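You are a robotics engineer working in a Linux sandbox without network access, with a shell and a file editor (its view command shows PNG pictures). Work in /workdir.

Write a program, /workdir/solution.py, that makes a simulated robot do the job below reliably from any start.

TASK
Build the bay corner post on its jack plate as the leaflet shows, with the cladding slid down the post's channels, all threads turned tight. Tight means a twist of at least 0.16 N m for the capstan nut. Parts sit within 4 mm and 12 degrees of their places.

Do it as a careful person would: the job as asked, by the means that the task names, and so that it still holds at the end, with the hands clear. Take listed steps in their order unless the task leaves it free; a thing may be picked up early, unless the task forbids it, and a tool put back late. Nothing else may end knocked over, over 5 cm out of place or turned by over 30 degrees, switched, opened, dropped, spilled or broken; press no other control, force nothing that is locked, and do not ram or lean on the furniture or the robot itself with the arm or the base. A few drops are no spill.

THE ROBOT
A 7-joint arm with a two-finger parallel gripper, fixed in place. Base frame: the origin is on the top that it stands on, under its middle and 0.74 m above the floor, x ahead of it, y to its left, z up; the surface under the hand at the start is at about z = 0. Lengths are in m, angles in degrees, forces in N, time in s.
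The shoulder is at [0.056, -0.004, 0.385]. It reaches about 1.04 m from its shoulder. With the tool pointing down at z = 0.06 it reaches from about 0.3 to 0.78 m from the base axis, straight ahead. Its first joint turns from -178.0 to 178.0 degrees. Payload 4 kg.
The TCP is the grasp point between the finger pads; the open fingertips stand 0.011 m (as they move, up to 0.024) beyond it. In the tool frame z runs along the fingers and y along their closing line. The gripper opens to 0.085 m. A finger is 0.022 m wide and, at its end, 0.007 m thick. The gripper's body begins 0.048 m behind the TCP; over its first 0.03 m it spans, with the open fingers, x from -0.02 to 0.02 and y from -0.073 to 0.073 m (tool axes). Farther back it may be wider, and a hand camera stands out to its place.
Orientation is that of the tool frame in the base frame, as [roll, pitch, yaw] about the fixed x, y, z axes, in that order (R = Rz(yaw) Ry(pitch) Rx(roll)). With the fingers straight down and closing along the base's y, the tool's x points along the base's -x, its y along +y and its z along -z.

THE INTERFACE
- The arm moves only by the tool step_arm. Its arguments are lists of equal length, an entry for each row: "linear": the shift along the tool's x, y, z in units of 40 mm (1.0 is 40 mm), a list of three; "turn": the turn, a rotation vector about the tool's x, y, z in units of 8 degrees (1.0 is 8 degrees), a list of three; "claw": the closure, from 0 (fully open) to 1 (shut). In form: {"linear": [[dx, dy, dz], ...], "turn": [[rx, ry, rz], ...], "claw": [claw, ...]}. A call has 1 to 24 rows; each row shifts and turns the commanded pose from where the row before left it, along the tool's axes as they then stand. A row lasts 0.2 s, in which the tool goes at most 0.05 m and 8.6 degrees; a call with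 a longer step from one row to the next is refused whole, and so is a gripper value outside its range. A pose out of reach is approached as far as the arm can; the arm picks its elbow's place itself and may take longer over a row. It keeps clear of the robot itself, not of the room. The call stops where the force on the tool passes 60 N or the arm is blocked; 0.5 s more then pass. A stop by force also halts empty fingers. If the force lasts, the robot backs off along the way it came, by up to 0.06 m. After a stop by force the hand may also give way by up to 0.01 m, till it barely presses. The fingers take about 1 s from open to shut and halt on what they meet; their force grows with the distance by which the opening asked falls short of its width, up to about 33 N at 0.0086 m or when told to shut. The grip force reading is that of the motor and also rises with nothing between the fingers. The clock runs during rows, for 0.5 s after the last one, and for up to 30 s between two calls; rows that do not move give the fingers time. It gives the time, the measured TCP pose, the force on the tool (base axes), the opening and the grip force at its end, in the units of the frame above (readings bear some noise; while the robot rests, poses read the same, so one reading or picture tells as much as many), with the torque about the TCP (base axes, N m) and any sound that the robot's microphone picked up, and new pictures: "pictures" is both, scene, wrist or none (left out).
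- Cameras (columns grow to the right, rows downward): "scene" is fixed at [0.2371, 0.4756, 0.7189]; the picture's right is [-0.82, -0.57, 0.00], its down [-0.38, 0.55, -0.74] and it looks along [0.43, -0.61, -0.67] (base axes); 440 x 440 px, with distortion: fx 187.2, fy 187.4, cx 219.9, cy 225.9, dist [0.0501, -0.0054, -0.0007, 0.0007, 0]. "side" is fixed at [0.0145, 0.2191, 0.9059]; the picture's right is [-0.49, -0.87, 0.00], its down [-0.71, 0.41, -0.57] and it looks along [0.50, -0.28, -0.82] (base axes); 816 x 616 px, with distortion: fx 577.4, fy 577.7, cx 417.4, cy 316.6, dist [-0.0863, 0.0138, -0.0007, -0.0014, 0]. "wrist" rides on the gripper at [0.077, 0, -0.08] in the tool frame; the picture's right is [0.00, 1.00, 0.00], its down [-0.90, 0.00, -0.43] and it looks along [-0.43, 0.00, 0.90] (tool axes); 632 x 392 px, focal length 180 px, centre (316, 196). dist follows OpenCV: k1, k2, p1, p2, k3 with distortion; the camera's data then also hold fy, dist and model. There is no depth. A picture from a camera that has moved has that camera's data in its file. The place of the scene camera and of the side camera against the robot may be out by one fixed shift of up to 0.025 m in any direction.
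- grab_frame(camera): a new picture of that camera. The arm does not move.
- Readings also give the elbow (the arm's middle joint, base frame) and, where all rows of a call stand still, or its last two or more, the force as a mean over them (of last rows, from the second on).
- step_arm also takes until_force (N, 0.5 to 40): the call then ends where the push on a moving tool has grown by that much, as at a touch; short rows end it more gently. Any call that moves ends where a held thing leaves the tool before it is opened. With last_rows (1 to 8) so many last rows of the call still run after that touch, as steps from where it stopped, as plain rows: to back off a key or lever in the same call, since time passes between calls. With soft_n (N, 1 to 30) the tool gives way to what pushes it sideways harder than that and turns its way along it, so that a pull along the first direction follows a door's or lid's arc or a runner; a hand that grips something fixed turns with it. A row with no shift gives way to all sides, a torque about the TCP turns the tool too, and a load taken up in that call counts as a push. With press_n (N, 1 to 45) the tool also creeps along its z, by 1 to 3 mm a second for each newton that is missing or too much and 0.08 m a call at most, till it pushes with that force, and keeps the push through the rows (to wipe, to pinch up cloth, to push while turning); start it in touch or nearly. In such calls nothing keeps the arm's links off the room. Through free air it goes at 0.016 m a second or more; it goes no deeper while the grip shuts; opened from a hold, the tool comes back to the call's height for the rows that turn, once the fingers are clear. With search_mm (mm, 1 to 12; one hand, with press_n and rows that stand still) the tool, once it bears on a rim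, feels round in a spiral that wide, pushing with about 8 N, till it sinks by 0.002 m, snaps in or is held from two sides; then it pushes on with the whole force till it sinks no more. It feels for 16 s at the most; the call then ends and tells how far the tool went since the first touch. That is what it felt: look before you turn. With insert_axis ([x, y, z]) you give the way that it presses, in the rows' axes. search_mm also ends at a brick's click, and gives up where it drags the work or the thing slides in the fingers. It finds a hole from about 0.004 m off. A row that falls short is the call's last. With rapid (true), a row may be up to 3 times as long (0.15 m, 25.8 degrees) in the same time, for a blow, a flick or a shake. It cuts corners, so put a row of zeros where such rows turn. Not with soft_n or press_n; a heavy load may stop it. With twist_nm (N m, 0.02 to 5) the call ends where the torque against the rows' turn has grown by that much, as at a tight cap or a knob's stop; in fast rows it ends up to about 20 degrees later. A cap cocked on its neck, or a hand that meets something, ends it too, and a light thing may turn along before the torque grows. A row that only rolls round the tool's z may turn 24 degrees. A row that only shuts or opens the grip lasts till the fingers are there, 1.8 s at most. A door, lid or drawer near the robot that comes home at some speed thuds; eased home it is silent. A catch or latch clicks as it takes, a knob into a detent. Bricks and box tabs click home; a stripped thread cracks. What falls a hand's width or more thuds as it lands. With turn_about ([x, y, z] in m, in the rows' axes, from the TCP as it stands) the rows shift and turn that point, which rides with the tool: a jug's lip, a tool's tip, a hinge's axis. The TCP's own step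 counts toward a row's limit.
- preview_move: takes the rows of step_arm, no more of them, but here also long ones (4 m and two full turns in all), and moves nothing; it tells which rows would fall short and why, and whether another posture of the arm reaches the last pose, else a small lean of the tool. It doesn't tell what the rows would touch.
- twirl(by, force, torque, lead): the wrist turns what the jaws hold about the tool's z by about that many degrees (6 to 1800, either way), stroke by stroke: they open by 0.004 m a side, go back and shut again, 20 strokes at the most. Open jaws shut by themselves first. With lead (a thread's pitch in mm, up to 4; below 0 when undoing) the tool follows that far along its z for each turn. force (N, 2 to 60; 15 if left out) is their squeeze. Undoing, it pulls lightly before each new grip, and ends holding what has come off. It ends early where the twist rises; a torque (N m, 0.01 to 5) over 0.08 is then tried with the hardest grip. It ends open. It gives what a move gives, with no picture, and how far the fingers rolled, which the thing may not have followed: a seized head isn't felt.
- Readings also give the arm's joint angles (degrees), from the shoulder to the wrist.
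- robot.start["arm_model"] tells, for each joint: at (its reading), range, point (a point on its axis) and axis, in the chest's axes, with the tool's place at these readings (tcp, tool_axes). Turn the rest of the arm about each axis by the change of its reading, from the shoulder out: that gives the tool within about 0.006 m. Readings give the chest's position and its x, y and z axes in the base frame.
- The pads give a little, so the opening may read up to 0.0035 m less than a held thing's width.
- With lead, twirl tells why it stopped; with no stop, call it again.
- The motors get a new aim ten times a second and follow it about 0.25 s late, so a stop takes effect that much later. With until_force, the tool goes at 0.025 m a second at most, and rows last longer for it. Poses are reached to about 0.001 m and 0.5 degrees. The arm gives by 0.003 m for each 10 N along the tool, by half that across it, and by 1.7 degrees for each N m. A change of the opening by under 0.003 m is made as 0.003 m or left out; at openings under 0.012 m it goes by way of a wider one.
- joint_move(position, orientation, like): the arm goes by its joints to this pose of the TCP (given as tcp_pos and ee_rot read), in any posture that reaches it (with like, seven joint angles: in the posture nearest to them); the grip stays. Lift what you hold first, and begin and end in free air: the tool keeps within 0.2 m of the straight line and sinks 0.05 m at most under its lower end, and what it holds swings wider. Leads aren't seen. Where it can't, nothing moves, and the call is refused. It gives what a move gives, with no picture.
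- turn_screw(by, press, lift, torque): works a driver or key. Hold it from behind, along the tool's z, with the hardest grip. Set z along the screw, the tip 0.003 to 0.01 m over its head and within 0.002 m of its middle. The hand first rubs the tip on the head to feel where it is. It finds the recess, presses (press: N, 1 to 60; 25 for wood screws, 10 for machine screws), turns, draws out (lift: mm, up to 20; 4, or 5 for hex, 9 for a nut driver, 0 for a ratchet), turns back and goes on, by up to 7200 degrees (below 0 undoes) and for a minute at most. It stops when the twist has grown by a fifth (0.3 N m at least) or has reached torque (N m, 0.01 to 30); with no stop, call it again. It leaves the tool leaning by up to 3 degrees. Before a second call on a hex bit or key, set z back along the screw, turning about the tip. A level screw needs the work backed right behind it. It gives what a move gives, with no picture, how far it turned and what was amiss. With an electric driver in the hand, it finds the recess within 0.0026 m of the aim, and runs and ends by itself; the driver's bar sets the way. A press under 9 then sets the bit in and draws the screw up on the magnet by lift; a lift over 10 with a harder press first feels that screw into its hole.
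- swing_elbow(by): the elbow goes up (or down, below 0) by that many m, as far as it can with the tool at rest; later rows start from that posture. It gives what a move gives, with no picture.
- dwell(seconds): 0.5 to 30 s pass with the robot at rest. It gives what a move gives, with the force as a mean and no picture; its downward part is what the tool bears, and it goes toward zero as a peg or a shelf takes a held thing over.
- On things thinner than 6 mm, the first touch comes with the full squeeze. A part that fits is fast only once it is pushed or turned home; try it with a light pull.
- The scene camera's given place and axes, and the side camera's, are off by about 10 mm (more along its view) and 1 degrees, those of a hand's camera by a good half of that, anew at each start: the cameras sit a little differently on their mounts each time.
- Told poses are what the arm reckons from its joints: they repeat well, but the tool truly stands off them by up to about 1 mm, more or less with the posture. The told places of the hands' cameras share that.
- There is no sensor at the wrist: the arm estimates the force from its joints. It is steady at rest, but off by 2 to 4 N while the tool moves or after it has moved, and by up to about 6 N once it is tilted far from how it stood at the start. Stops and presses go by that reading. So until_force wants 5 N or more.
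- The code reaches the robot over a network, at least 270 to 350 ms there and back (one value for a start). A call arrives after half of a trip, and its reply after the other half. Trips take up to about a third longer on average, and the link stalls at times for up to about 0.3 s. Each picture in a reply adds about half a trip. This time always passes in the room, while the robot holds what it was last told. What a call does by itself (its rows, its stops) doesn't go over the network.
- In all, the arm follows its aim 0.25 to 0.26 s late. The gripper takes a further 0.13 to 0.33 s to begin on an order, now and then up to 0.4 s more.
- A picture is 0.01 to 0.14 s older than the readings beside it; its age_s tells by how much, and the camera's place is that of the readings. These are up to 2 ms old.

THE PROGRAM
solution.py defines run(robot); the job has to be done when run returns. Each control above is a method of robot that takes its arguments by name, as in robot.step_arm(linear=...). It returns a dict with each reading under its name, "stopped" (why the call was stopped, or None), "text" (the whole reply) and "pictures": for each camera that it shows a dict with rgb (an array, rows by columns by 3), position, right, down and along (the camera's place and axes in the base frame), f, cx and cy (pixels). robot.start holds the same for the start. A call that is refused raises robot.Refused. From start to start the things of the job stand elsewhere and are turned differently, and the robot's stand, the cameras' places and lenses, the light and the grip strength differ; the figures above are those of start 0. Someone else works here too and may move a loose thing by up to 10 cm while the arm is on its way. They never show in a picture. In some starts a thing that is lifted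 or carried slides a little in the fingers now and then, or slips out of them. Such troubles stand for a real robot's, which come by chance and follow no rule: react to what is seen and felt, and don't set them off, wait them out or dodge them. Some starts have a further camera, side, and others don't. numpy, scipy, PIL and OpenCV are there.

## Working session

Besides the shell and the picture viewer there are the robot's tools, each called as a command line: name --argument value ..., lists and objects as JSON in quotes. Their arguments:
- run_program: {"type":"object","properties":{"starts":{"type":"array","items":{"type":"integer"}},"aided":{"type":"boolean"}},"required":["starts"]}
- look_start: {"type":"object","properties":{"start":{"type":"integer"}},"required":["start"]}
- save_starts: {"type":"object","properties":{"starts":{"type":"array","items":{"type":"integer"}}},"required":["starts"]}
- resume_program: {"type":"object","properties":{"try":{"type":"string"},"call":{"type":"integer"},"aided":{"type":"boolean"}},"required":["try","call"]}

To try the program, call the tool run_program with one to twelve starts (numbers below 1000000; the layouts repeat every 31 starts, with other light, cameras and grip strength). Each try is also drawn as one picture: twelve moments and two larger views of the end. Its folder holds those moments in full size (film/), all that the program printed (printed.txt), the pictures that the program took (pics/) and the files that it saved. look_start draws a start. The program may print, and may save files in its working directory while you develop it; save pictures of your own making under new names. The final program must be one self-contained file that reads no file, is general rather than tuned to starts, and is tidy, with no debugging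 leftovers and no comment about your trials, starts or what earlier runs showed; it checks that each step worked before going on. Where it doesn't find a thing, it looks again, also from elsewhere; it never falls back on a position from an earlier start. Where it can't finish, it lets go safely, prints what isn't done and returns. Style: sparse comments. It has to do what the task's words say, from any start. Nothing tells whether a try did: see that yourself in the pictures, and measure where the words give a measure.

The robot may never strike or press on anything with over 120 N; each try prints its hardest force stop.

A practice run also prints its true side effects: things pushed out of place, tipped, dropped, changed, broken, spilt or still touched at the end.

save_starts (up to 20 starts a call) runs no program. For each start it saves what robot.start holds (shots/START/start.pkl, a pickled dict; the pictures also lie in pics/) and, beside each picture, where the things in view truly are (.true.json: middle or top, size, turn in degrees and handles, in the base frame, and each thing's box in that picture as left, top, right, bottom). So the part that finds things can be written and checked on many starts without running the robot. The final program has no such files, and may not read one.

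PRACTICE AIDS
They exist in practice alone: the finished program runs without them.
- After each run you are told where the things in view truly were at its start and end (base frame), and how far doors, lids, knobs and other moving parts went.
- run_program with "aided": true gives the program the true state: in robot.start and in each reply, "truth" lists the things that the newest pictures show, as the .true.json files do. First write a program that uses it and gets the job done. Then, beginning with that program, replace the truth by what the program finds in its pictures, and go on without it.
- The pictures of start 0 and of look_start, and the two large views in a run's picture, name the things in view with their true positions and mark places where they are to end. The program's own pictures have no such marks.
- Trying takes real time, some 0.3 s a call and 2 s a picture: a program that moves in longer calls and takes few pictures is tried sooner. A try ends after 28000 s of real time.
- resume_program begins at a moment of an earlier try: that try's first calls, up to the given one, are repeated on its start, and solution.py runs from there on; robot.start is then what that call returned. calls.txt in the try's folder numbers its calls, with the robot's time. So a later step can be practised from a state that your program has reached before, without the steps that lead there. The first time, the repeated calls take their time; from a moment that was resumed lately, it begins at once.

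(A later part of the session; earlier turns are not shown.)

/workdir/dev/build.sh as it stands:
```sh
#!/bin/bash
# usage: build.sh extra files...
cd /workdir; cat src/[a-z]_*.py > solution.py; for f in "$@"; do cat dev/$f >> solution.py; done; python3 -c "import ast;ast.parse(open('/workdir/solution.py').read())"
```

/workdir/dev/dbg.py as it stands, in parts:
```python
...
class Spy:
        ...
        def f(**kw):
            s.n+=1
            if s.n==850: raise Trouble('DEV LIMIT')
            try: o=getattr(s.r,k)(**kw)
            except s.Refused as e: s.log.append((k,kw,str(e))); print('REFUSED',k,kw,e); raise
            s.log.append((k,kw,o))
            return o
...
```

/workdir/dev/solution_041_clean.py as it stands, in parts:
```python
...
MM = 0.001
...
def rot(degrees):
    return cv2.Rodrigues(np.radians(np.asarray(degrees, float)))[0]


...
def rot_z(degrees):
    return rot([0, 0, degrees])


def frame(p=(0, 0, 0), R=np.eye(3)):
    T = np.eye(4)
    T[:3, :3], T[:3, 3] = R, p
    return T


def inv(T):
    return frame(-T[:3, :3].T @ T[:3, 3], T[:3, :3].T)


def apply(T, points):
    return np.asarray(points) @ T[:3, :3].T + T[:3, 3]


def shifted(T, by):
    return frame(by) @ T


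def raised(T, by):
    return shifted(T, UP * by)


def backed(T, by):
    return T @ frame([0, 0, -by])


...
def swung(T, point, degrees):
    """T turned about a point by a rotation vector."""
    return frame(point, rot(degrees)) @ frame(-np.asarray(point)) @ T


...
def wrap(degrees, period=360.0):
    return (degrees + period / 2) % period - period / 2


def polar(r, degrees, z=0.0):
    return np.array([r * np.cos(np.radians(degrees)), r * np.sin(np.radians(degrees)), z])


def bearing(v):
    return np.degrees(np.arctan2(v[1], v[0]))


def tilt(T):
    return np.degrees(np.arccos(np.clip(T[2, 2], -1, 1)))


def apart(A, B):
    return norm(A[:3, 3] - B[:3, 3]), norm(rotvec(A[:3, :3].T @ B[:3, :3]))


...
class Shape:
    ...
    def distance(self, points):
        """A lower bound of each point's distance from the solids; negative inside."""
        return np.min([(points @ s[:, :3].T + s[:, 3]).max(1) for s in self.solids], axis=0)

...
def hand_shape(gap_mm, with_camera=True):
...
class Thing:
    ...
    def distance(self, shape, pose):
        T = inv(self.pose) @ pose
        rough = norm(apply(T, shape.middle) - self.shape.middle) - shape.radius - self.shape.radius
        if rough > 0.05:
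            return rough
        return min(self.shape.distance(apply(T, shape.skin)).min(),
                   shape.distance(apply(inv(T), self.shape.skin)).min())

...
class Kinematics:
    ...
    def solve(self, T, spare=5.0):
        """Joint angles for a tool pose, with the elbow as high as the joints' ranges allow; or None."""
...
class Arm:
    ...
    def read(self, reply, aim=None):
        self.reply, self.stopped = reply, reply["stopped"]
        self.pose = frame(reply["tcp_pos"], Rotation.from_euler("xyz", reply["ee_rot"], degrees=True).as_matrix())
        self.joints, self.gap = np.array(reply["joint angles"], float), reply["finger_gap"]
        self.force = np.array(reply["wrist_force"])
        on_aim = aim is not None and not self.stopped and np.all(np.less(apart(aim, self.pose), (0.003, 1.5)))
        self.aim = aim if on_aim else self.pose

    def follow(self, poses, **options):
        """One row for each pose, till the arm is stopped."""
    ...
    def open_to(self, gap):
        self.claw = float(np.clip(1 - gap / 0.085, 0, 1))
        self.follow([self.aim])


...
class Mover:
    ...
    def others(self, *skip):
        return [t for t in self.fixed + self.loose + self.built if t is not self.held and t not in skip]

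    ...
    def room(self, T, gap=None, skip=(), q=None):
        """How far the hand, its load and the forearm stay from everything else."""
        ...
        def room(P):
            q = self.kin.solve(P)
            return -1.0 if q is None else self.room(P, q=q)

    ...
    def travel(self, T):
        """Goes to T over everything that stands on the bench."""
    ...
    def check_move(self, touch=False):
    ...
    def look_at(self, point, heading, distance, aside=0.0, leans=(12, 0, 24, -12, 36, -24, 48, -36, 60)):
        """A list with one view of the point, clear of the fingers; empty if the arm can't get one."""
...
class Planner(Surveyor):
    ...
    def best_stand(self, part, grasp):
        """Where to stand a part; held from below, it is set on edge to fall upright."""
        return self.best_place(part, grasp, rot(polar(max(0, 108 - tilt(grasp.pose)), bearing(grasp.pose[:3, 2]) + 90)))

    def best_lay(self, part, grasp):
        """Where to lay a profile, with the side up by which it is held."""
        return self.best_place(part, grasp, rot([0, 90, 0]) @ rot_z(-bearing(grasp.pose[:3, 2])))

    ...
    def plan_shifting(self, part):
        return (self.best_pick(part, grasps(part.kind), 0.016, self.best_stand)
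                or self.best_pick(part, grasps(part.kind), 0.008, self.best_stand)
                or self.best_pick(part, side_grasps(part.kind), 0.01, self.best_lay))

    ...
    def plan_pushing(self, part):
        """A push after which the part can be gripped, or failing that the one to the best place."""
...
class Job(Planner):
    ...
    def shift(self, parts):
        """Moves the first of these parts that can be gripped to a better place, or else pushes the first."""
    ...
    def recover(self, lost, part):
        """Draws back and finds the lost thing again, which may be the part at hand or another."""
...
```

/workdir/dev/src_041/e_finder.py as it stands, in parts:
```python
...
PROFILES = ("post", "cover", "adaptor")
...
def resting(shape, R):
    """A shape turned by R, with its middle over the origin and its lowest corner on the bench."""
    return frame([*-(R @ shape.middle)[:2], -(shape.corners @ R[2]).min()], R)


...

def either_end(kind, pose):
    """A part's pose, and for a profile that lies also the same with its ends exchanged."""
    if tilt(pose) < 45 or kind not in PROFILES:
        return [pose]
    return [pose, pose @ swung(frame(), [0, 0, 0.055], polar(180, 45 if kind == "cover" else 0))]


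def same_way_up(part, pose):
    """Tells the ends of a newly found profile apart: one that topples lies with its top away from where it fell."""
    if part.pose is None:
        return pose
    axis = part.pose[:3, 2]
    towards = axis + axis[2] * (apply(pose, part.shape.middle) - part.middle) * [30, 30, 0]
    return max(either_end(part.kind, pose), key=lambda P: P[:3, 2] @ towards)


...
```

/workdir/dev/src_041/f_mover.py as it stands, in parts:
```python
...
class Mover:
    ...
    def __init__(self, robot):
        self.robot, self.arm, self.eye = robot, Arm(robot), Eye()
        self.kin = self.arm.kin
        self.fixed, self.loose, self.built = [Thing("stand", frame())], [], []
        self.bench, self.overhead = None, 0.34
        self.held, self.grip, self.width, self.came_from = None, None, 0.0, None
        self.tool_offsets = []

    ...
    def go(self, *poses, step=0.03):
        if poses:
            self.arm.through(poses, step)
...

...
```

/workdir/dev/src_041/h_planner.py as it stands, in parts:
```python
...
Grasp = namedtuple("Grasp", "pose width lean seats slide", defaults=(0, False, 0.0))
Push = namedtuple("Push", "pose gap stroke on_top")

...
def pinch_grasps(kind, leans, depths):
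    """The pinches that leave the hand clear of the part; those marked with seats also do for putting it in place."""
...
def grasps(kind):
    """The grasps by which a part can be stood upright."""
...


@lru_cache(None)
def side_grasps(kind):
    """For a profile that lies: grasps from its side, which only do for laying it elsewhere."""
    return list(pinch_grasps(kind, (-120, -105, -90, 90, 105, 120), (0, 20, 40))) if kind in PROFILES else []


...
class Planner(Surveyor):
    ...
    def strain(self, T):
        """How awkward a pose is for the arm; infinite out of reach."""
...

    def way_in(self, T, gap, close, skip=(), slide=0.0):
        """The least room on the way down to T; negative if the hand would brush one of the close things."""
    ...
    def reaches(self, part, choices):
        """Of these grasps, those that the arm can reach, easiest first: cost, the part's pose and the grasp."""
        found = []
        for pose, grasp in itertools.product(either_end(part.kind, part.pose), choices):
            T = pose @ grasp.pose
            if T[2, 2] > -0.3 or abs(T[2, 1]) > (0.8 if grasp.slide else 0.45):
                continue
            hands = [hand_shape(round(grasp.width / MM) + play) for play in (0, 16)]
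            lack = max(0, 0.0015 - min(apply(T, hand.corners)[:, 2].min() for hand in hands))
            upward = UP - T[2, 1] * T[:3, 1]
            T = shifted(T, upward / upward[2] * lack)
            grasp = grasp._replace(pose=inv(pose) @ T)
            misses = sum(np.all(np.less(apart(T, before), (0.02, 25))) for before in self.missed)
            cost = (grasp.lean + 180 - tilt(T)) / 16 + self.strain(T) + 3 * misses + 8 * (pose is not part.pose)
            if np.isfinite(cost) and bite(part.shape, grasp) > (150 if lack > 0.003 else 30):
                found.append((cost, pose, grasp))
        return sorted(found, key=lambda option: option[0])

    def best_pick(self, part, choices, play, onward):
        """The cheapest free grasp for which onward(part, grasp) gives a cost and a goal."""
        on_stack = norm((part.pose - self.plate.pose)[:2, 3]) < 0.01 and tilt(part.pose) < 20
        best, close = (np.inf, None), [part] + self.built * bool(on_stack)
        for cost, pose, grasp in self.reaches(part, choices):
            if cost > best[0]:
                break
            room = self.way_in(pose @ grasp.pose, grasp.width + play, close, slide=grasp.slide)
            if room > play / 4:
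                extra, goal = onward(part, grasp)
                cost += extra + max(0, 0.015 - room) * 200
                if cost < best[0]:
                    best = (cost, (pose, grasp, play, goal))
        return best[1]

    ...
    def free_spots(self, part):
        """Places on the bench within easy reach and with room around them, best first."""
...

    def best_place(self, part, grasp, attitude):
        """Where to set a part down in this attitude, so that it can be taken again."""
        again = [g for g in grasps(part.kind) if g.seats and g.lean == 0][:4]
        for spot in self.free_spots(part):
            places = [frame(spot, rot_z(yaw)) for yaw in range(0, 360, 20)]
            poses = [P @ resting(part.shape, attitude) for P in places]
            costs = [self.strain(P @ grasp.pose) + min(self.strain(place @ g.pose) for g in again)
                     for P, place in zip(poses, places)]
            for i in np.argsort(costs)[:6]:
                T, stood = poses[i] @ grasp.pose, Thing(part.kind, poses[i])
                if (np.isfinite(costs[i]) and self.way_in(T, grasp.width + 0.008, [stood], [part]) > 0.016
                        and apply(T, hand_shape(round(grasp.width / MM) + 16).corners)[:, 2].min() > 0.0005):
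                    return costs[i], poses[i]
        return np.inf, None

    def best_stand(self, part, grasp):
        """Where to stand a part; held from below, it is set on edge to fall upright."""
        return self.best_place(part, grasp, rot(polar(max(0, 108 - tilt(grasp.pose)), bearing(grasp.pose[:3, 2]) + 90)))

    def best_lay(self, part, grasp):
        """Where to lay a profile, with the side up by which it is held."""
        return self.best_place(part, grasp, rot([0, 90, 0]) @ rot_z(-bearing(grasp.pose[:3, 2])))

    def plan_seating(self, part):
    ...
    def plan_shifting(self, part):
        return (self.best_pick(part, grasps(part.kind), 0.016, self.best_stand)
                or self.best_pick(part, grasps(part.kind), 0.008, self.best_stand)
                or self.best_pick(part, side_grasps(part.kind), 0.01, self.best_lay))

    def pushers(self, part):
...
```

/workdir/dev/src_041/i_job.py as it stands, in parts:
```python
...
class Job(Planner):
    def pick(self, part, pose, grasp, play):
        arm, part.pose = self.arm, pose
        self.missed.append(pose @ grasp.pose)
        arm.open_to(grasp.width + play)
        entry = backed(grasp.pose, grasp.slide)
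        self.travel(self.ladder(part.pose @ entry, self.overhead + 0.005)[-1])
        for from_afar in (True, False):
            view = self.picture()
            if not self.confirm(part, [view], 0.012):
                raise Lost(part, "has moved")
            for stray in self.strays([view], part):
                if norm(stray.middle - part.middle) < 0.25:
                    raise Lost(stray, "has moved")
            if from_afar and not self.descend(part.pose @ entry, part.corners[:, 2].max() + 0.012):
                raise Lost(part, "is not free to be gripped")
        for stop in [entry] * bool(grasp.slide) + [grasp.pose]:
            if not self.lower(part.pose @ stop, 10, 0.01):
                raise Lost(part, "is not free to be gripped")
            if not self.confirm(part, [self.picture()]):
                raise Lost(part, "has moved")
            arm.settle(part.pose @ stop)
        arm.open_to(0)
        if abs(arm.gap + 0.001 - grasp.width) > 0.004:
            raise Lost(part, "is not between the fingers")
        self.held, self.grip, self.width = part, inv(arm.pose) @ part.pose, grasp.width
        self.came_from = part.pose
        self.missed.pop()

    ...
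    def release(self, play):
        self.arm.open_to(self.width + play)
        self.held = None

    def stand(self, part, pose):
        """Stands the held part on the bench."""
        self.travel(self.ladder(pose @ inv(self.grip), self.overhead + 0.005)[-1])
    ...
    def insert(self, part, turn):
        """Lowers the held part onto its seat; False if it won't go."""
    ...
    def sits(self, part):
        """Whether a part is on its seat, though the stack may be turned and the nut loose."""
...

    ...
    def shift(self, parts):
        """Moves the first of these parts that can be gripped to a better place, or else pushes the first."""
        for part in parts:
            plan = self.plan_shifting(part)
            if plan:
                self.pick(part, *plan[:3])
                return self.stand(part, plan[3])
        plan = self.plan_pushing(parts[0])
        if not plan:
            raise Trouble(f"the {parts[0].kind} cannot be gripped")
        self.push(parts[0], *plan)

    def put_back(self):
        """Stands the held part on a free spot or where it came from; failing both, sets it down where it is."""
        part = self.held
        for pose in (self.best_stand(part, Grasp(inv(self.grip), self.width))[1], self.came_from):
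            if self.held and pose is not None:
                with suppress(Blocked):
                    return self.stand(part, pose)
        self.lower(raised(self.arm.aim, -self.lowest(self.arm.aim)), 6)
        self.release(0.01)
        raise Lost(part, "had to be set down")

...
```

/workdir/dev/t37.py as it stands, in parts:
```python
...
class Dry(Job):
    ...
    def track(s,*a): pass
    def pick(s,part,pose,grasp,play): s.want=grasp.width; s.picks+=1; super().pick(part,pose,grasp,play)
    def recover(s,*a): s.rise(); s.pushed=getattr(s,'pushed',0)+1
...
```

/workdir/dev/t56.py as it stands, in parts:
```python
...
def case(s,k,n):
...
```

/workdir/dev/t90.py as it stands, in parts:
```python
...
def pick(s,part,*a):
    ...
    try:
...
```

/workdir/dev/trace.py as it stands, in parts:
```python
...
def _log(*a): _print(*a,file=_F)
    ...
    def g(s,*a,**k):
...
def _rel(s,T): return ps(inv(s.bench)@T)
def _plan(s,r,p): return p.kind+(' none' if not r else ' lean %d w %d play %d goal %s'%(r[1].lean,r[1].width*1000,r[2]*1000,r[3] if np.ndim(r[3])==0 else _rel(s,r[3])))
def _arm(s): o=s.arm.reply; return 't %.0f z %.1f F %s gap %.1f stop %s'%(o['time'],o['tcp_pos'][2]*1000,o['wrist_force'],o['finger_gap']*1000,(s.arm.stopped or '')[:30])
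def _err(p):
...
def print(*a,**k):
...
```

```bash
cd /workdir; python3 - <<'E'
import re
def sub(f,a,b):
    s=open(f).read(); assert s.count(a)==1,(f,a,s.count(a)); open(f,'w').write(s.replace(a,b))
e='src/e_finder.py'; h='src/h_planner.py'; i='src/i_job.py'
sub(e,'''def either_end(kind, pose):
    """A part's pose, and for a profile that lies also the same with its ends exchanged."""
    if tilt(pose) < 45 or kind not in PROFILES:
        return [pose]
    return [pose, pose @ swung(frame(), [0, 0, 0.055], polar(180, 45 if kind == "cover" else 0))]
''','''def end_for_end(kind):
    """The half turn that exchanges a profile's ends and leaves it looking the same."""
    return swung(frame(), [0, 0, 0.055], polar(180, 45 if kind == "cover" else 0))
''')
sub(e,'''    if part.pose is None:
        return pose
''','''    if part.pose is None or part.kind not in PROFILES or tilt(pose) < 45:
        return pose
''')
sub(e,'''    return max(either_end(part.kind, pose), key=lambda P: P[:3, 2] @ towards)''','''    return pose if pose[:3, 2] @ towards > 0 else pose @ end_for_end(part.kind)''')
sub(h,'''def side_grasps(kind):
    """For a profile that lies: grasps from its side, which only do for laying it elsewhere."""
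    return list(pinch_grasps(kind, (-120, -105, -90, 90, 105, 120), (0, 20, 40))) if kind in PROFILES else []
''','''def laying_grasps(kind):
    """For a profile that lies: grasps from its side or its lower end, which only do for laying it elsewhere."""
    sides = list(pinch_grasps(kind, (-120, -105, -90, 90, 105, 120), (0, 20, 40)))
    return sides + [g._replace(pose=end_for_end(kind) @ g.pose, lean=g.lean + 30) for g in grasps(kind)]
''')
sub(h,'''easiest first: cost, the part's pose and the grasp."""
        found = []
        for pose, grasp in itertools.product(either_end(part.kind, part.pose), choices):
            T = pose @ grasp.pose
''','''easiest first, each with its cost."""
        found = []
        for grasp in choices:
            T = part.pose @ grasp.pose
''')
sub(h,'''grasp._replace(pose=inv(pose) @ T)''','''grasp._replace(pose=inv(part.pose) @ T)''')
sub(h,''' + 3 * misses + 8 * (pose is not part.pose)''',''' + 3 * misses''')
sub(h,'''found.append((cost, pose, grasp))''','''found.append((cost, grasp))''')
sub(h,'''for cost, pose, grasp in self.reaches(part, choices):''','''for cost, grasp in self.reaches(part, choices):''')
sub(h,'''self.way_in(pose @ grasp.pose, grasp.width + play''','''self.way_in(part.pose @ grasp.pose, grasp.width + play''')
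sub(h,'''best = (cost, (pose, grasp, play, goal))''','''best = (cost, Plan(grasp, play, goal))''')
sub(h,'''Push = namedtuple''','''Plan = namedtuple("Plan", "grasp play goal")
Push = namedtuple''')
sub(h,'''    def best_place(self, part, grasp, attitude):
        """Where to set a part down in this attitude, so that it can be taken again."""
        again = [g for g in grasps(part.kind) if g.seats and g.lean == 0][:4]
''','''    def best_place(self, part, grasp, attitude, again):
        """Where to set a part down in this attitude, so that one of the tool poses in again takes it from there."""
''')
sub(h,'''min(self.strain(place @ g.pose) for g in again)''','''min(self.strain(place @ T) for T in again)''')
sub(h,'''        return self.best_place(part, grasp, rot(polar(max(0, 108 - tilt(grasp.pose)), bearing(grasp.pose[:3, 2]) + 90)))
''','''        attitude = rot(polar(max(0, 108 - tilt(grasp.pose)), bearing(grasp.pose[:3, 2]) + 90))
        return self.best_place(part, grasp, attitude, [g.pose for g in grasps(part.kind) if g.seats and not g.lean][:4])
''')
sub(h,'''        """Where to lay a profile, with the side up by which it is held."""
        return self.best_place(part, grasp, rot([0, 90, 0]) @ rot_z(-bearing(grasp.pose[:3, 2])))
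''','''        """Where to lay a profile: with the side up by which it is held, or if by a slanting wall, as it lies."""
        attitude = rot([0, 90, 0]) @ rot_z(-bearing(-part.pose[2] if grasp.slide else grasp.pose[:3, 2]))
        again = [resting(part.shape, attitude) @ g.pose for g in grasps(part.kind) if g.slide or not grasp.slide]
        return self.best_place(part, grasp, attitude, sorted(again, key=tilt)[-4:])
''')
sub(h,'''        return (self.best_pick(part, grasps(part.kind), 0.016, self.best_stand)
                or self.best_pick(part, grasps(part.kind), 0.008, self.best_stand)
                or self.best_pick(part, side_grasps(part.kind), 0.01, self.best_lay))
''','''        """Stands a part on a free spot; a profile whose top end can't be gripped is first laid there."""
        ways = [(grasps, self.best_stand)] + [(laying_grasps, self.best_lay)] * (part.kind in PROFILES)
        plans = (self.best_pick(part, choices(part.kind), play, onward)
                 for choices, onward in ways for play in (0.016, 0.008))
        return next(filter(None, plans), None)
''')
sub(i,'''    def pick(self, part, pose, grasp, play):
        arm, part.pose = self.arm, pose
        self.missed.append(pose @ grasp.pose)
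''','''    def pick(self, part, grasp, play):
        arm = self.arm
        self.missed.append(part.pose @ grasp.pose)
''')
sub(i,'''                self.pick(part, *plan[:3])
                return self.stand(part, plan[3])''','''                self.pick(part, plan.grasp, plan.play)
                return self.stand(part, plan.goal)''')
sub(i,'''        self.pick(part, *plan[:3])
        if not (self.sits(part) or self.insert(part, plan[3])):''','''        self.pick(part, plan.grasp, plan.play)
        if not (self.sits(part) or self.insert(part, plan.goal)):''')
sub('dev/t37.py','def pick(s,part,pose,grasp,play): s.want=grasp.width; s.picks+=1; super().pick(part,pose,grasp,play)','def pick(s,part,grasp,play): s.want=grasp.width; s.picks+=1; super().pick(part,grasp,play)')
sub('dev/trace.py',"%(r[1].lean,r[1].width*1000,r[2]*1000,r[3] if np.ndim(r[3])==0 else _rel(s,r[3]))","%(r[0].lean,r[0].width*1000,r[1]*1000,r[2] if np.ndim(r[2])==0 else _rel(s,r[2]))")
E
awk 'length>120' src/*.py; cd dev; export OMP_NUM_THREADS=1; time (timeout 570 python3 t90.py 0 0 t > o0.txt 2>&1 & timeout 570 python3 t90.py 1 0 t > o1.txt 2>&1; wait); cat o0.txt o1.txt
```

```text
cases 186 fails 0 flips 0 picks [  0   7 117  62] pushed 14 bad 1
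real	9m30.008s
user	17m41.400s
sys	0m22.983s
```

```bash
cd /workdir/dev; wc -c o0.txt o1.txt; export OMP_NUM_THREADS=1; H=$([ -s o0.txt ] && echo 1 || echo 0); time (python3 t90.py $H 0 t > o0.txt 2>&1 & python3 t90.py 1 1 > o1.txt 2>&1; wait); cat o0.txt o1.txt
```

```text
66 o0.txt
 0 o1.txt
66 total
Still running in the background as job /tmp/bash_jobs.1000/515eeb12f452 (pid 27568).
```

```bash
cd /workdir/dev; cat /tmp/bash_jobs.1000/515eeb12f452/rc /tmp/bash_jobs.1000/515eeb12f452/stdout /tmp/bash_jobs.1000/515eeb12f452/stderr; echo; cat o0.txt o1.txt; ps aux | grep t90 | head
```

```text
0
66 o0.txt
 0 o1.txt
66 total
cases 186 fails 0 flips 0 picks [  0   1 121  63   1] pushed 22 bad 2
(0, 4, 10) cover the cover would not go into place r 0.31 [0.7 0.7 0. ] picks 0
(30, 4, 12) cover the cover would not go into place r 0.35 [0.7 0.7 0. ] picks 0
cases 186 fails 2 flips 0 picks [  0   2 136  45   1] pushed 16 bad 3

real	26m20.138s
user	37m31.780s
sys	0m39.124s

cases 186 fails 0 flips 0 picks [  0   1 121  63   1] pushed 22 bad 2
(0, 4, 10) cover the cover would not go into place r 0.31 [0.7 0.7 0. ] picks 0
(30, 4, 12) cover the cover would not go into place r 0.35 [0.7 0.7 0. ] picks 0
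cases 186 fails 2 flips 0 picks [  0   2 136  45   1] pushed 16 bad 3
agent    27915  0.0  0.0   4320  2648 ?        S    19:11   0:00 grep t90
```

```bash
cd /workdir/dev; cat > t91.py <<'E'
from t56 import *
import time
for c in eval(sys.argv[1]):
    j,p=case(*c)
    print(c,p.kind,'at',p.middle,'bench',apply(inv(j.bench),p.middle),'axis rel',wrap(bearing(p.pose[:3,2])-bearing(p.middle)),{t.kind:round(t.distance(p.shape,p.pose)*1000) for t in j.others(p) if t.distance(p.shape,p.pose)<.08})
    for n in range(4):
        t=time.time()
        print('  reaches',len(j.reaches(p,grasps(p.kind))),len(j.reaches(p,laying_grasps(p.kind))))
        for cost,g in j.reaches(p,laying_grasps(p.kind))[:8]:
            print('    cost %.1f slide %.2f w %.0f room %.3f'%(cost,g.slide,g.width*1000,j.way_in(p.pose@g.pose,g.width+.008,[p],slide=g.slide)),j.best_lay(p,g)[0],j.best_stand(p,g._replace(pose=end_for_end(p.kind)@g.pose))[0])
        if j.plan_shifting(p): print('  can shift'); break
        push=j.plan_pushing(p); print('  push',push and (push.stroke,push.on_top),'%.0f s'%(time.time()-t))
        if not push: break
        p.pose=shifted(p.pose,push.stroke)
E
export OMP_NUM_THREADS=1; python3 t91.py "[(0,4,10)]" > o0.txt 2>&1 & python3 t91.py "[(30,4,12)]" > o1.txt 2>&1; wait; cat o0.txt o1.txt
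```

```text
(0, 4, 10) cover at [0.21 0.23 0.01] bench [-0.41  0.    0.01] axis rel 118.25156418111499 {'stand': 21}
  reaches 4 8
    cost 13.2 slide 0.03 w 10 room -1.000 inf 0.5219140619244
    cost 13.2 slide 0.03 w 10 room -1.000 inf 0.49735991108728056
    cost 13.4 slide 0.03 w 10 room -0.018 inf 0.5154650941435062
    cost 13.5 slide 0.03 w 10 room -0.013 inf 0.5064996949004857
    cost 13.5 slide 0.03 w 10 room -1.000 inf 0.15061952621173708
    cost 13.5 slide 0.03 w 10 room -1.000 inf 0.11245871023326173
    cost 13.8 slide 0.03 w 10 room -0.013 inf 0.12915833726092732
    cost 13.8 slide 0.03 w 10 room -0.018 inf 0.12223135430185274
  push (array([0.03, 0.12, 0.  ]), False) 22 s
  reaches 4 8
    cost 13.2 slide 0.03 w 10 room -1.000 inf 0.4973599110872804
    cost 13.3 slide 0.03 w 10 room -1.000 inf 0.5219140619244
    cost 13.4 slide 0.03 w 10 room 0.015 inf 0.5154650941435062
    cost 13.5 slide 0.03 w 10 room -1.000 inf 0.11245871023326176
    cost 13.5 slide 0.03 w 10 room -0.075 inf 0.5064996949004859
    cost 13.6 slide 0.03 w 10 room -1.000 inf 0.15061952621173713
    cost 13.7 slide 0.03 w 10 room -0.075 inf 0.1291583372609274
    cost 13.9 slide 0.03 w 10 room 0.015 inf 0.12223135430185274
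  push (array([0.08, 0.09, 0.  ]), False) 28 s
  reaches 8 4
    cost 13.1 slide 0.03 w 10 room -1.000 inf 0.4973599110872804
    cost 13.3 slide 0.03 w 10 room -0.047 inf 0.5154650941435062
    cost 13.6 slide 0.03 w 10 room -1.000 inf 0.15061952621173708
    cost 13.9 slide 0.03 w 10 room -0.013 inf 0.12223135430185274
  push (array([-0.02, -0.06,  0.  ]), False) 24 s
  reaches 8 4
    cost 13.1 slide 0.03 w 10 room -1.000 inf 0.4973599110872804
    cost 13.3 slide 0.03 w 10 room -0.021 inf 0.5154650941435059
    cost 13.6 slide 0.03 w 10 room -1.000 inf 0.15061952621173713
    cost 13.9 slide 0.03 w 10 room 0.012 inf 0.12223135430185275
  push (array([0.02, 0.06, 0.  ]), False) 26 s
(30, 4, 12) cover at [-0.07  0.34  0.01] bench [-0.37  0.03  0.01] axis rel 77.61716868256286 {'stand': 56}
  reaches 4 6
    cost 13.3 slide 0.03 w 10 room -1.000 inf 0.6152008877843009
    cost 13.5 slide 0.03 w 10 room -1.000 inf 0.26791601546333677
    cost 13.5 slide 0.03 w 10 room 0.035 inf 0.6713136198363404
    cost 13.8 slide 0.03 w 10 room 0.035 inf 0.15290884889130607
    cost 13.9 slide 0.03 w 10 room 0.003 inf 0.4980160648646673
    cost 13.9 slide 0.03 w 10 room -0.001 inf 0.13986187142962167
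  push (array([-0.11,  0.05,  0.  ]), False) 35 s
  reaches 4 8
    cost 13.3 slide 0.03 w 10 room -1.000 inf 0.6152008877843009
    cost 13.4 slide 0.03 w 10 room -1.000 inf 0.26791601546333677
    cost 13.5 slide 0.03 w 10 room 0.027 inf 0.6713136198363404
    cost 13.7 slide 0.03 w 10 room 0.027 inf 0.15290884889130607
    cost 13.9 slide 0.03 w 10 room 0.017 inf 0.13986187142962167
    cost 14.0 slide 0.03 w 10 room 0.030 inf 0.49801606486466715
    cost 14.3 slide 0.03 w 10 room -1.000 inf 0.12662142666022838
    cost 14.3 slide 0.03 w 10 room -1.000 inf 0.4661749918007665
  push (array([ 0.06, -0.  ,  0.  ]), False) 25 s
  reaches 4 8
    cost 13.3 slide 0.03 w 10 room -1.000 inf 0.6152008877843009
    cost 13.5 slide 0.03 w 10 room -1.000 inf 0.26791601546333677
    cost 13.5 slide 0.03 w 10 room 0.033 inf 0.6713136198363404
    cost 13.6 slide 0.03 w 10 room 0.020 inf 0.13986187142962167
    cost 13.7 slide 0.03 w 10 room 0.020 inf 0.4980160648646673
    cost 13.7 slide 0.03 w 10 room 0.033 inf 0.15290884889130607
    cost 14.1 slide 0.03 w 10 room -1.000 inf 0.4661749918007666
    cost 14.1 slide 0.03 w 10 room -1.000 inf 0.1266214266602284
  push (array([-0.06,  0.  ,  0.  ]), False) 32 s
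  reaches 4 8
    cost 13.3 slide 0.03 w 10 room -1.000 inf 0.6152008877843009
    cost 13.4 slide 0.03 w 10 room -1.000 inf 0.26791601546333677
    cost 13.5 slide 0.03 w 10 room 0.027 inf 0.6713136198363404
    cost 13.7 slide 0.03 w 10 room 0.027 inf 0.15290884889130607
    cost 13.9 slide 0.03 w 10 room 0.017 inf 0.13986187142962167
    cost 14.0 slide 0.03 w 10 room 0.030 inf 0.4980160648646673
    cost 14.3 slide 0.03 w 10 room -1.000 inf 0.12662142666022838
    cost 14.3 slide 0.03 w 10 room -1.000 inf 0.4661749918007665
  push (array([ 0.06, -0.  ,  0.  ]), False) 24 s
```

```bash
cd /workdir; python3 - <<'E'
def sub(f,a,b):
    s=open(f).read(); assert s.count(a)==1,(f,a,s.count(a)); open(f,'w').write(s.replace(a,b))
h='src/h_planner.py'; i='src/i_job.py'; f='src/f_mover.py'
sub(h,'''                if (np.isfinite(costs[i]) and self.way_in(T, grasp.width + 0.008, [stood], [part]) > 0.016
                        and apply(T, hand_shape(round(grasp.width / MM) + 16).corners)[:, 2].min() > 0.0005):
''','''                if (np.isfinite(costs[i]) and apply(T, hand.corners)[:, 2].min() > 0.0005
                        and self.way_in(T, grasp.width + 0.008, [stood], [part], grasp.slide) > 0.016):
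''')
sub(h,'''        for spot in self.free_spots(part):
''','''        hand = hand_shape(round(grasp.width / MM) + 16)
        for spot in self.free_spots(part):
''')
sub(f,'''self.held, self.grip, self.width, self.came_from = None, None, 0.0, None''','''self.held, self.grip, self.width, self.slide, self.came_from = None, None, 0.0, 0.0, None''')
sub(i,'''        self.held, self.grip, self.width = part, inv(arm.pose) @ part.pose, grasp.width
        self.came_from = part.pose
''','''        self.held, self.grip, self.came_from = part, inv(arm.pose) @ part.pose, part.pose
        self.width, self.slide = grasp.width, grasp.slide
''')
sub(i,'''        self.arm.open_to(self.width + play)
        self.held = None
''','''        self.arm.open_to(self.width + play)
        self.held = None
        if self.slide:
            self.go(backed(self.arm.aim, self.slide), step=0.015)
''')
sub(i,'''Grasp(inv(self.grip), self.width))[1]''','''Grasp(inv(self.grip), self.width, slide=self.slide))[1]''')
E
awk 'length>120' src/*.py; cd dev; export OMP_NUM_THREADS=1; python3 t91.py "[(0,4,10)]" > o0.txt 2>&1 & python3 t91.py "[(30,4,12)]" > o1.txt 2>&1; wait; cat o0.txt o1.txt | cut -c1-150
```

```text
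(0, 4, 10) cover at [0.21 0.23 0.01] bench [-0.41  0.    0.01] axis rel 118.25156418111499 {'stand': 21}
  reaches 4 8
    cost 13.2 slide 0.03 w 10 room -1.000 inf 0.5219140619244
    cost 13.2 slide 0.03 w 10 room -1.000 inf 0.49735991108728056
    cost 13.4 slide 0.03 w 10 room -0.018 0.629992595211732 0.5154650941435062
    cost 13.5 slide 0.03 w 10 room -0.013 0.32008114027594753 0.5064996949004857
    cost 13.5 slide 0.03 w 10 room -1.000 inf 0.15061952621173708
    cost 13.5 slide 0.03 w 10 room -1.000 inf 0.11245871023326173
    cost 13.8 slide 0.03 w 10 room -0.013 0.3305007131245462 0.12915833726092732
    cost 13.8 slide 0.03 w 10 room -0.018 0.8641660481601229 0.17282462511194682
  push (array([0.03, 0.12, 0.  ]), False) 11 s
  reaches 4 8
    cost 13.2 slide 0.03 w 10 room -1.000 inf 0.4973599110872804
    cost 13.3 slide 0.03 w 10 room -1.000 inf 0.5219140619244
    cost 13.4 slide 0.03 w 10 room 0.015 0.629992595211732 0.5154650941435062
    cost 13.5 slide 0.03 w 10 room -1.000 inf 0.11245871023326176
    cost 13.5 slide 0.03 w 10 room -0.075 0.32008114027594753 0.5064996949004859
    cost 13.6 slide 0.03 w 10 room -1.000 inf 0.15061952621173713
    cost 13.7 slide 0.03 w 10 room -0.075 0.3305007131245462 0.1291583372609274
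    cost 13.9 slide 0.03 w 10 room 0.015 0.8641660481601229 0.1728246251119469
  can shift
(30, 4, 12) cover at [-0.07  0.34  0.01] bench [-0.37  0.03  0.01] axis rel 77.61716868256286 {'stand': 56}
  reaches 4 6
    cost 13.3 slide 0.03 w 10 room -1.000 inf 0.6152008877843009
    cost 13.5 slide 0.03 w 10 room -1.000 inf 0.26791601546333677
    cost 13.5 slide 0.03 w 10 room 0.035 0.3856020834416045 0.6713136198363404
    cost 13.8 slide 0.03 w 10 room 0.035 0.6795009194642372 0.15526605288925066
    cost 13.9 slide 0.03 w 10 room 0.003 0.3655850175441592 0.4980160648646673
    cost 13.9 slide 0.03 w 10 room -0.001 0.8287733218355304 0.13986187142962167
  can shift
```

```bash
cd /workdir; cat > dev/chaos7.py <<'E'

def _try(s,part,f):
    try: f()
    except Lost as e:
        _log('PRINT',e); s.recover(e.part,part); return False
    return True
def _inst(s,part):
    if part.kind not in PROFILES or (part.kind=='adaptor' and getattr(s,'_a',0)): return
    s._a=part.kind=='adaptor'
    rng=np.random.default_rng(int(abs(part.pose[0,3])*1e7))
    def topple():
        plan=s.plan_shifting(part)
        if not plan: return
        s.pick(part,*plan[:2])
        s.travel(raised(plan[2],.15)@inv(s.grip)); s.go(raised(s.arm.aim,-.115))
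        for n in range(40):
            d=bearing(part.pose[:3,0])+225+90 if part.kind=='cover' and n==0 and rng.uniform()<.75 else rng.uniform(0,360)
            P=swung(s.arm.aim,s.arm.aim[:3,3],polar(34,d))
            if s.kin.solve(P) is not None and s.room(P)>.01: s.go(P); break
        s.arm.open_to(s.width+0.02); s.arm.follow([s.arm.aim]*3); s.arm.follow([raised(s.arm.aim,.02),raised(s.arm.aim,.04)]); s.arm.open_to(0); s.check_move()
    _try(s,part,topple)
    if tilt(part.pose)<20: return
    G=laying_grasps(part.kind); ends=G[-len(grasps(part.kind)):]
    plan=s.best_pick(part,ends,.016,s.best_lay) or s.best_pick(part,G,.008,s.best_lay)
    _log('CHAOS lay',part.kind,plan and (plan[0].lean,plan[0].width,plan[0].slide),'up',np.round(part.pose[2,:3],1))
    if plan:
        _try(s,part,lambda:(s.pick(part,*plan[:2]),s.stand(part,plan[2]))); _log('CHAOS laid',(part.middle-apply(plan[2],part.shape.middle))*1000,'turn %.0f'%apart(part.pose,plan[2])[1])
    for n in range(4):
        if _try(s,part,lambda:s.shift([part])): break
    s.look_at(part.middle,bearing(part.middle),.3)
    _log('CHAOS end',part.kind,n,_err(part))
Job.install=_inst
E
dev/build.sh dbg.py trace.py chaos7.py
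```

```text
(no output)
```

run_program --starts '[1,4,6,11,14,28]' --aided true

```text
start 1: the program ran to its end; ended at 1309 s after 384 calls; force stops 0; side effects: none; picture: runs/042_start1/film.png
truly, at the start (base frame, m): thrust washer middle [0.573, 0.363, 0.004], turned -162.0 degrees; post foot middle [0.39, 0.351, 0.015], turned -125.0 degrees; corner post middle [0.378, 0.087, 0.055], turned -164.0 degrees; frame adaptor middle [0.528, 0.255, 0.055], turned 134.0 degrees; frame adaptor middle [0.556, 0.636, 0.055], turned 39.0 degrees; corner cover middle [0.251, 0.118, 0.055], turned -177.0 degrees; post head middle [0.669, 0.324, 0.02], turned 176.0 degrees; capstan nut middle [0.517, 0.427, 0.009], turned 175.0 degrees; jack plate middle [0.417, 0.219, 0.03], turned 45.0 degrees; leaflet middle [0.225, 0.503, 0.133], turned 48.0 degrees
truly, at the end (base frame, m): thrust washer middle [0.573, 0.363, 0.004], turned -162.0 degrees; post foot middle [0.39, 0.351, 0.015], turned -125.0 degrees; corner post middle [0.447, -0.054, 0.055], turned -100.0 degrees; frame adaptor middle [0.587, 0.071, 0.055], turned 141.0 degrees; frame adaptor middle [0.556, 0.636, 0.055], turned 39.0 degrees; corner cover middle [0.25, -0.287, 0.055], turned -120.0 degrees; post head middle [0.669, 0.324, 0.02], turned 176.0 degrees; capstan nut middle [0.517, 0.427, 0.009], turned 175.0 degrees; jack plate middle [0.417, 0.219, 0.03], turned 45.0 degrees
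#383 The post is built.

start 4: the program ran to its end; ended at 1490 s after 345 calls; force stops 0; side effects: none; picture: runs/042_start4/film.png
truly, at the start (base frame, m): thrust washer middle [0.441, 0.23, 0.004], turned -21.0 degrees; post foot middle [0.616, -0.039, 0.015], turned 23.0 degrees; corner post middle [0.76, 0.23, 0.055], turned -127.0 degrees; frame adaptor middle [0.539, -0.133, 0.055], turned 76.0 degrees; frame adaptor middle [0.462, -0.039, 0.055], turned 3.0 degrees; corner cover middle [0.704, 0.133, 0.055], turned -43.0 degrees; post head middle [0.301, -0.043, 0.02], turned -175.0 degrees; capstan nut middle [0.587, 0.205, 0.009], turned -120.0 degrees; leaflet middle [0.795, -0.109, 0.133], turned -136.0 degrees; jack plate middle [0.537, 0.099, 0.03], turned -135.0 degrees
truly, at the end (base frame, m): thrust washer middle [0.441, 0.23, 0.004], turned -20.0 degrees; post foot middle [0.616, -0.039, 0.015], turned 23.0 degrees; corner post middle [0.311, -0.218, 0.055], turned 170.0 degrees; frame adaptor middle [0.539, -0.133, 0.055], turned 76.0 degrees; frame adaptor middle [0.462, -0.039, 0.055], turned 3.0 degrees; corner cover middle [0.395, 0.206, 0.038], turned -38.0 degrees; post head middle [0.301, -0.043, 0.02], turned -175.0 degrees; capstan nut middle [0.587, 0.205, 0.009], turned -120.0 degrees; jack plate middle [0.537, 0.099, 0.03], turned -135.0 degrees
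#343 Stopped: not found: cover. Not fitted: nut, washer, foot, post, cover, adaptor, adaptor, head

start 6: the program ran to its end; ended at 997 s after 328 calls; force stops 0; side effects: none; picture: runs/042_start6/film.png
truly, at the start (base frame, m): thrust washer middle [0.607, 0.15, 0.004], turned -47.0 degrees; post foot middle [0.721, 0.486, 0.015], turned -129.0 degrees; corner post middle [0.694, 0.214, 0.055], turned -167.0 degrees; frame adaptor middle [0.489, 0.023, 0.055], turned 133.0 degrees; frame adaptor middle [0.485, -0.126, 0.055], turned -116.0 degrees; corner cover middle [0.84, 0.398, 0.055], turned -41.0 degrees; post head middle [0.38, 0.029, 0.02], turned -55.0 degrees; capstan nut middle [0.504, 0.122, 0.009], turned 108.0 degrees; jack plate middle [0.537, 0.24, 0.03], turned -135.0 degrees; leaflet middle [0.777, 0.029, 0.133], turned -134.0 degrees
truly, at the end (base frame, m): thrust washer middle [0.607, 0.15, 0.004], turned -47.0 degrees; post foot middle [0.721, 0.486, 0.015], turned -129.0 degrees; corner post middle [0.334, 0.302, 0.055], turned 100.0 degrees; frame adaptor middle [0.489, 0.023, 0.055], turned 133.0 degrees; frame adaptor middle [0.336, 0.179, 0.055], turned -100.0 degrees; corner cover middle [0.438, 0.407, 0.055], turned -163.0 degrees; post head middle [0.38, 0.029, 0.02], turned -55.0 degrees; capstan nut middle [0.504, 0.122, 0.009], turned 108.0 degrees; jack plate middle [0.537, 0.24, 0.03], turned -135.0 degrees
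#327 The post is built.

start 11: the program ran to its end; ended at 949 s after 285 calls; force stops 0; side effects: none; picture: runs/042_start11/film.png
truly, at the start (base frame, m): thrust washer middle [0.431, -0.069, 0.004], turned 155.0 degrees; post foot middle [0.693, 0.271, 0.015], turned -52.0 degrees; corner post middle [0.849, 0.242, 0.055], turned 20.0 degrees; frame adaptor middle [0.635, 0.016, 0.055], turned 31.0 degrees; frame adaptor middle [0.726, 0.053, 0.055], turned 112.0 degrees; corner cover middle [0.72, 0.149, 0.055], turned -130.0 degrees; post head middle [0.339, -0.007, 0.02], turned 5.0 degrees; capstan nut middle [0.446, 0.106, 0.009], turned -128.0 degrees; leaflet middle [0.779, -0.112, 0.133], turned -130.0 degrees
truly, at the end (base frame, m): thrust washer middle [0.431, -0.069, 0.004], turned 155.0 degrees; post foot middle [0.693, 0.271, 0.015], turned -52.0 degrees; corner post middle [0.37, 0.258, 0.055], turned -20.0 degrees; frame adaptor middle [0.462, 0.31, 0.055], turned 172.0 degrees; frame adaptor middle [0.726, 0.053, 0.055], turned 112.0 degrees; corner cover middle [0.337, -0.232, 0.055], turned -101.0 degrees; post head middle [0.339, -0.007, 0.02], turned 5.0 degrees; capstan nut middle [0.446, 0.106, 0.009], turned -128.0 degrees; jack plate middle [0.573, 0.134, 0.03], turned -135.0 degrees
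#283 The post is built.

start 14: the program crashed; ended at 537 s after 176 calls; force stops 0; side effects: none; picture: runs/042_start14/film.png
truly, at the start (base frame, m): thrust washer middle [0.661, -0.309, 0.004], turned -151.0 degrees; post foot middle [0.397, -0.125, 0.015], turned 91.0 degrees; corner post middle [0.521, -0.086, 0.055], turned 175.0 degrees; frame adaptor middle [0.789, -0.338, 0.055], turned 142.0 degrees; frame adaptor middle [0.699, -0.237, 0.055], turned -35.0 degrees; corner cover middle [0.676, -0.129, 0.055], turned -129.0 degrees; post head middle [0.49, -0.416, 0.02], turned -133.0 degrees; capstan nut middle [0.454, -0.27, 0.009], turned 138.0 degrees
truly, at the end (base frame, m): thrust washer middle [0.661, -0.309, 0.004], turned -151.0 degrees; post foot middle [0.397, -0.125, 0.015], turned 91.0 degrees; corner post middle [0.447, 0.055, 0.055], turned 100.0 degrees; frame adaptor middle [0.789, -0.338, 0.055], turned 142.0 degrees; frame adaptor middle [0.699, -0.237, 0.055], turned -35.0 degrees; corner cover middle [0.357, 0.197, 0.055], turned -34.0 degrees; post head middle [0.49, -0.416, 0.02], turned -133.0 degrees; capstan nut middle [0.454, -0.27, 0.009], turned 138.0 degrees; leaflet middle [0.726, 0.11, 0.133], turned -38.0 degrees
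                                                                                                                           ~~~~~~~~~~~~^^
  File "solution.py", line 1053, in check_move
    raise Lost(part, "slipped out of the fingers")
<run_path>.Lost: the cover slipped out of the fingers

During handling of the above exception, another exception occurred:

Traceback (most recent call last):
  File "solution.py", line 1977, in run
    try: _run(_R)
         ~~~~^^^^
  File "solution.py", line 1875, in run
    job.install(part)
    ~~~~~~~~~~~^^^^^^
  File "solution.py", line 2003, in _inst
    _try(s,part,topple)
    ~~~~^^^^^^^^^^^^^^^
  File "solution.py", line 1987, in _try
    _log('PRINT',e); s.recover(e.part,part); return False
                     ~~~~~~~~~^^^^^^^^^^^^^
  File "solution.py", line 1835, in recover
    self.refind(lost, views)
    ~~~~~~~~~~~^^^^^^^^^^^^^
  File "solution.py", line 1921, in g
    try: r=f(s,*a,**k)
           ~^^^^^^^^^^
  File "solution.py", line 1282, in refind
    self.seek_all(missing, views, LOW)
    ~~~~~~~~~~~~~^^^^^^^^^^^^^^^^^^^^^
  File "solution.py", line 1235, in seek_all
    parts = [part for part in parts if not self.seek(part, chart, lifts)]
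                                           ~~~~~~~~~^^^^^^^^^^^^^^^^^^^^
  File "solution.py", line 1219, in seek
    for merit, pose in self.candidates(part, chart, lifts, 2 if lifts else 6):
                       ~~~~~~~~~~~~~~~^^^^^^^^^^^^^^^^^^^^^^^^^^^^^^^^^^^^^^^
  File "solution.py", line 1921, in g
    try: r=f(s,*a,**k)
           ~^^^^^^^^^^
  File "solution.py", line 1194, in candidates
    for _, pose in chart.propose(part.kind, rest, count, others)]
                   ~~~~~~~~~~~~~^^^^^^^^^^^^^^^^^^^^^^^^^^^^^^^^
  File "solution.py", line 815, in propose
    score = self.score(shape, pose, top)
  File "solution.py", line 802, in score
    for channel, part in zip(cv2.split(self.layer(level * 0.004)), (kernel.real, kernel.imag)):
                                       ~~~~~~~~~~^^^^^^^^^^^^^^^
  File "solution.py", line 789, in layer
    self.layers[z] = cv2.GaussianBlur((total / weights).astype(np.float32), (0, 0), 0.6)
                                      ^^^^^^^^^^^^^^^^^^^^^^^^
AttributeError: 'float' object has no attribute 'astype'

start 28: the program ran to its end; ended at 815 s after 265 calls; force stops 0; side effects: none; picture: runs/042_start28/film.png
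truly, at the start (base frame, m): thrust washer middle [0.444, 0.203, 0.004], turned -84.0 degrees; post foot middle [0.388, 0.473, 0.015], turned -130.0 degrees; corner post middle [0.108, 0.307, 0.055], turned 159.0 degrees; frame adaptor middle [0.596, 0.378, 0.055], turned 122.0 degrees; frame adaptor middle [0.719, 0.491, 0.055], turned 50.0 degrees; corner cover middle [0.16, 0.434, 0.055], turned -174.0 degrees; post head middle [0.72, 0.264, 0.02], turned 13.0 degrees; capstan nut middle [0.512, 0.365, 0.009], turned 85.0 degrees
truly, at the end (base frame, m): thrust washer middle [0.444, 0.203, 0.004], turned -84.0 degrees; post foot middle [0.388, 0.473, 0.015], turned -130.0 degrees; corner post middle [0.409, 0.11, 0.055], turned 91.0 degrees; frame adaptor middle [0.596, 0.378, 0.055], turned 122.0 degrees; frame adaptor middle [0.586, 0.071, 0.055], turned -120.0 degrees; corner cover middle [0.154, 0.423, 0.055], turned 140.0 degrees; post head middle [0.72, 0.264, 0.02], turned 13.0 degrees; capstan nut middle [0.512, 0.365, 0.009], turned 85.0 degrees; jack plate middle [0.4, 0.31, 0.03], turned 0.0 degrees
#264 The post is built.
```

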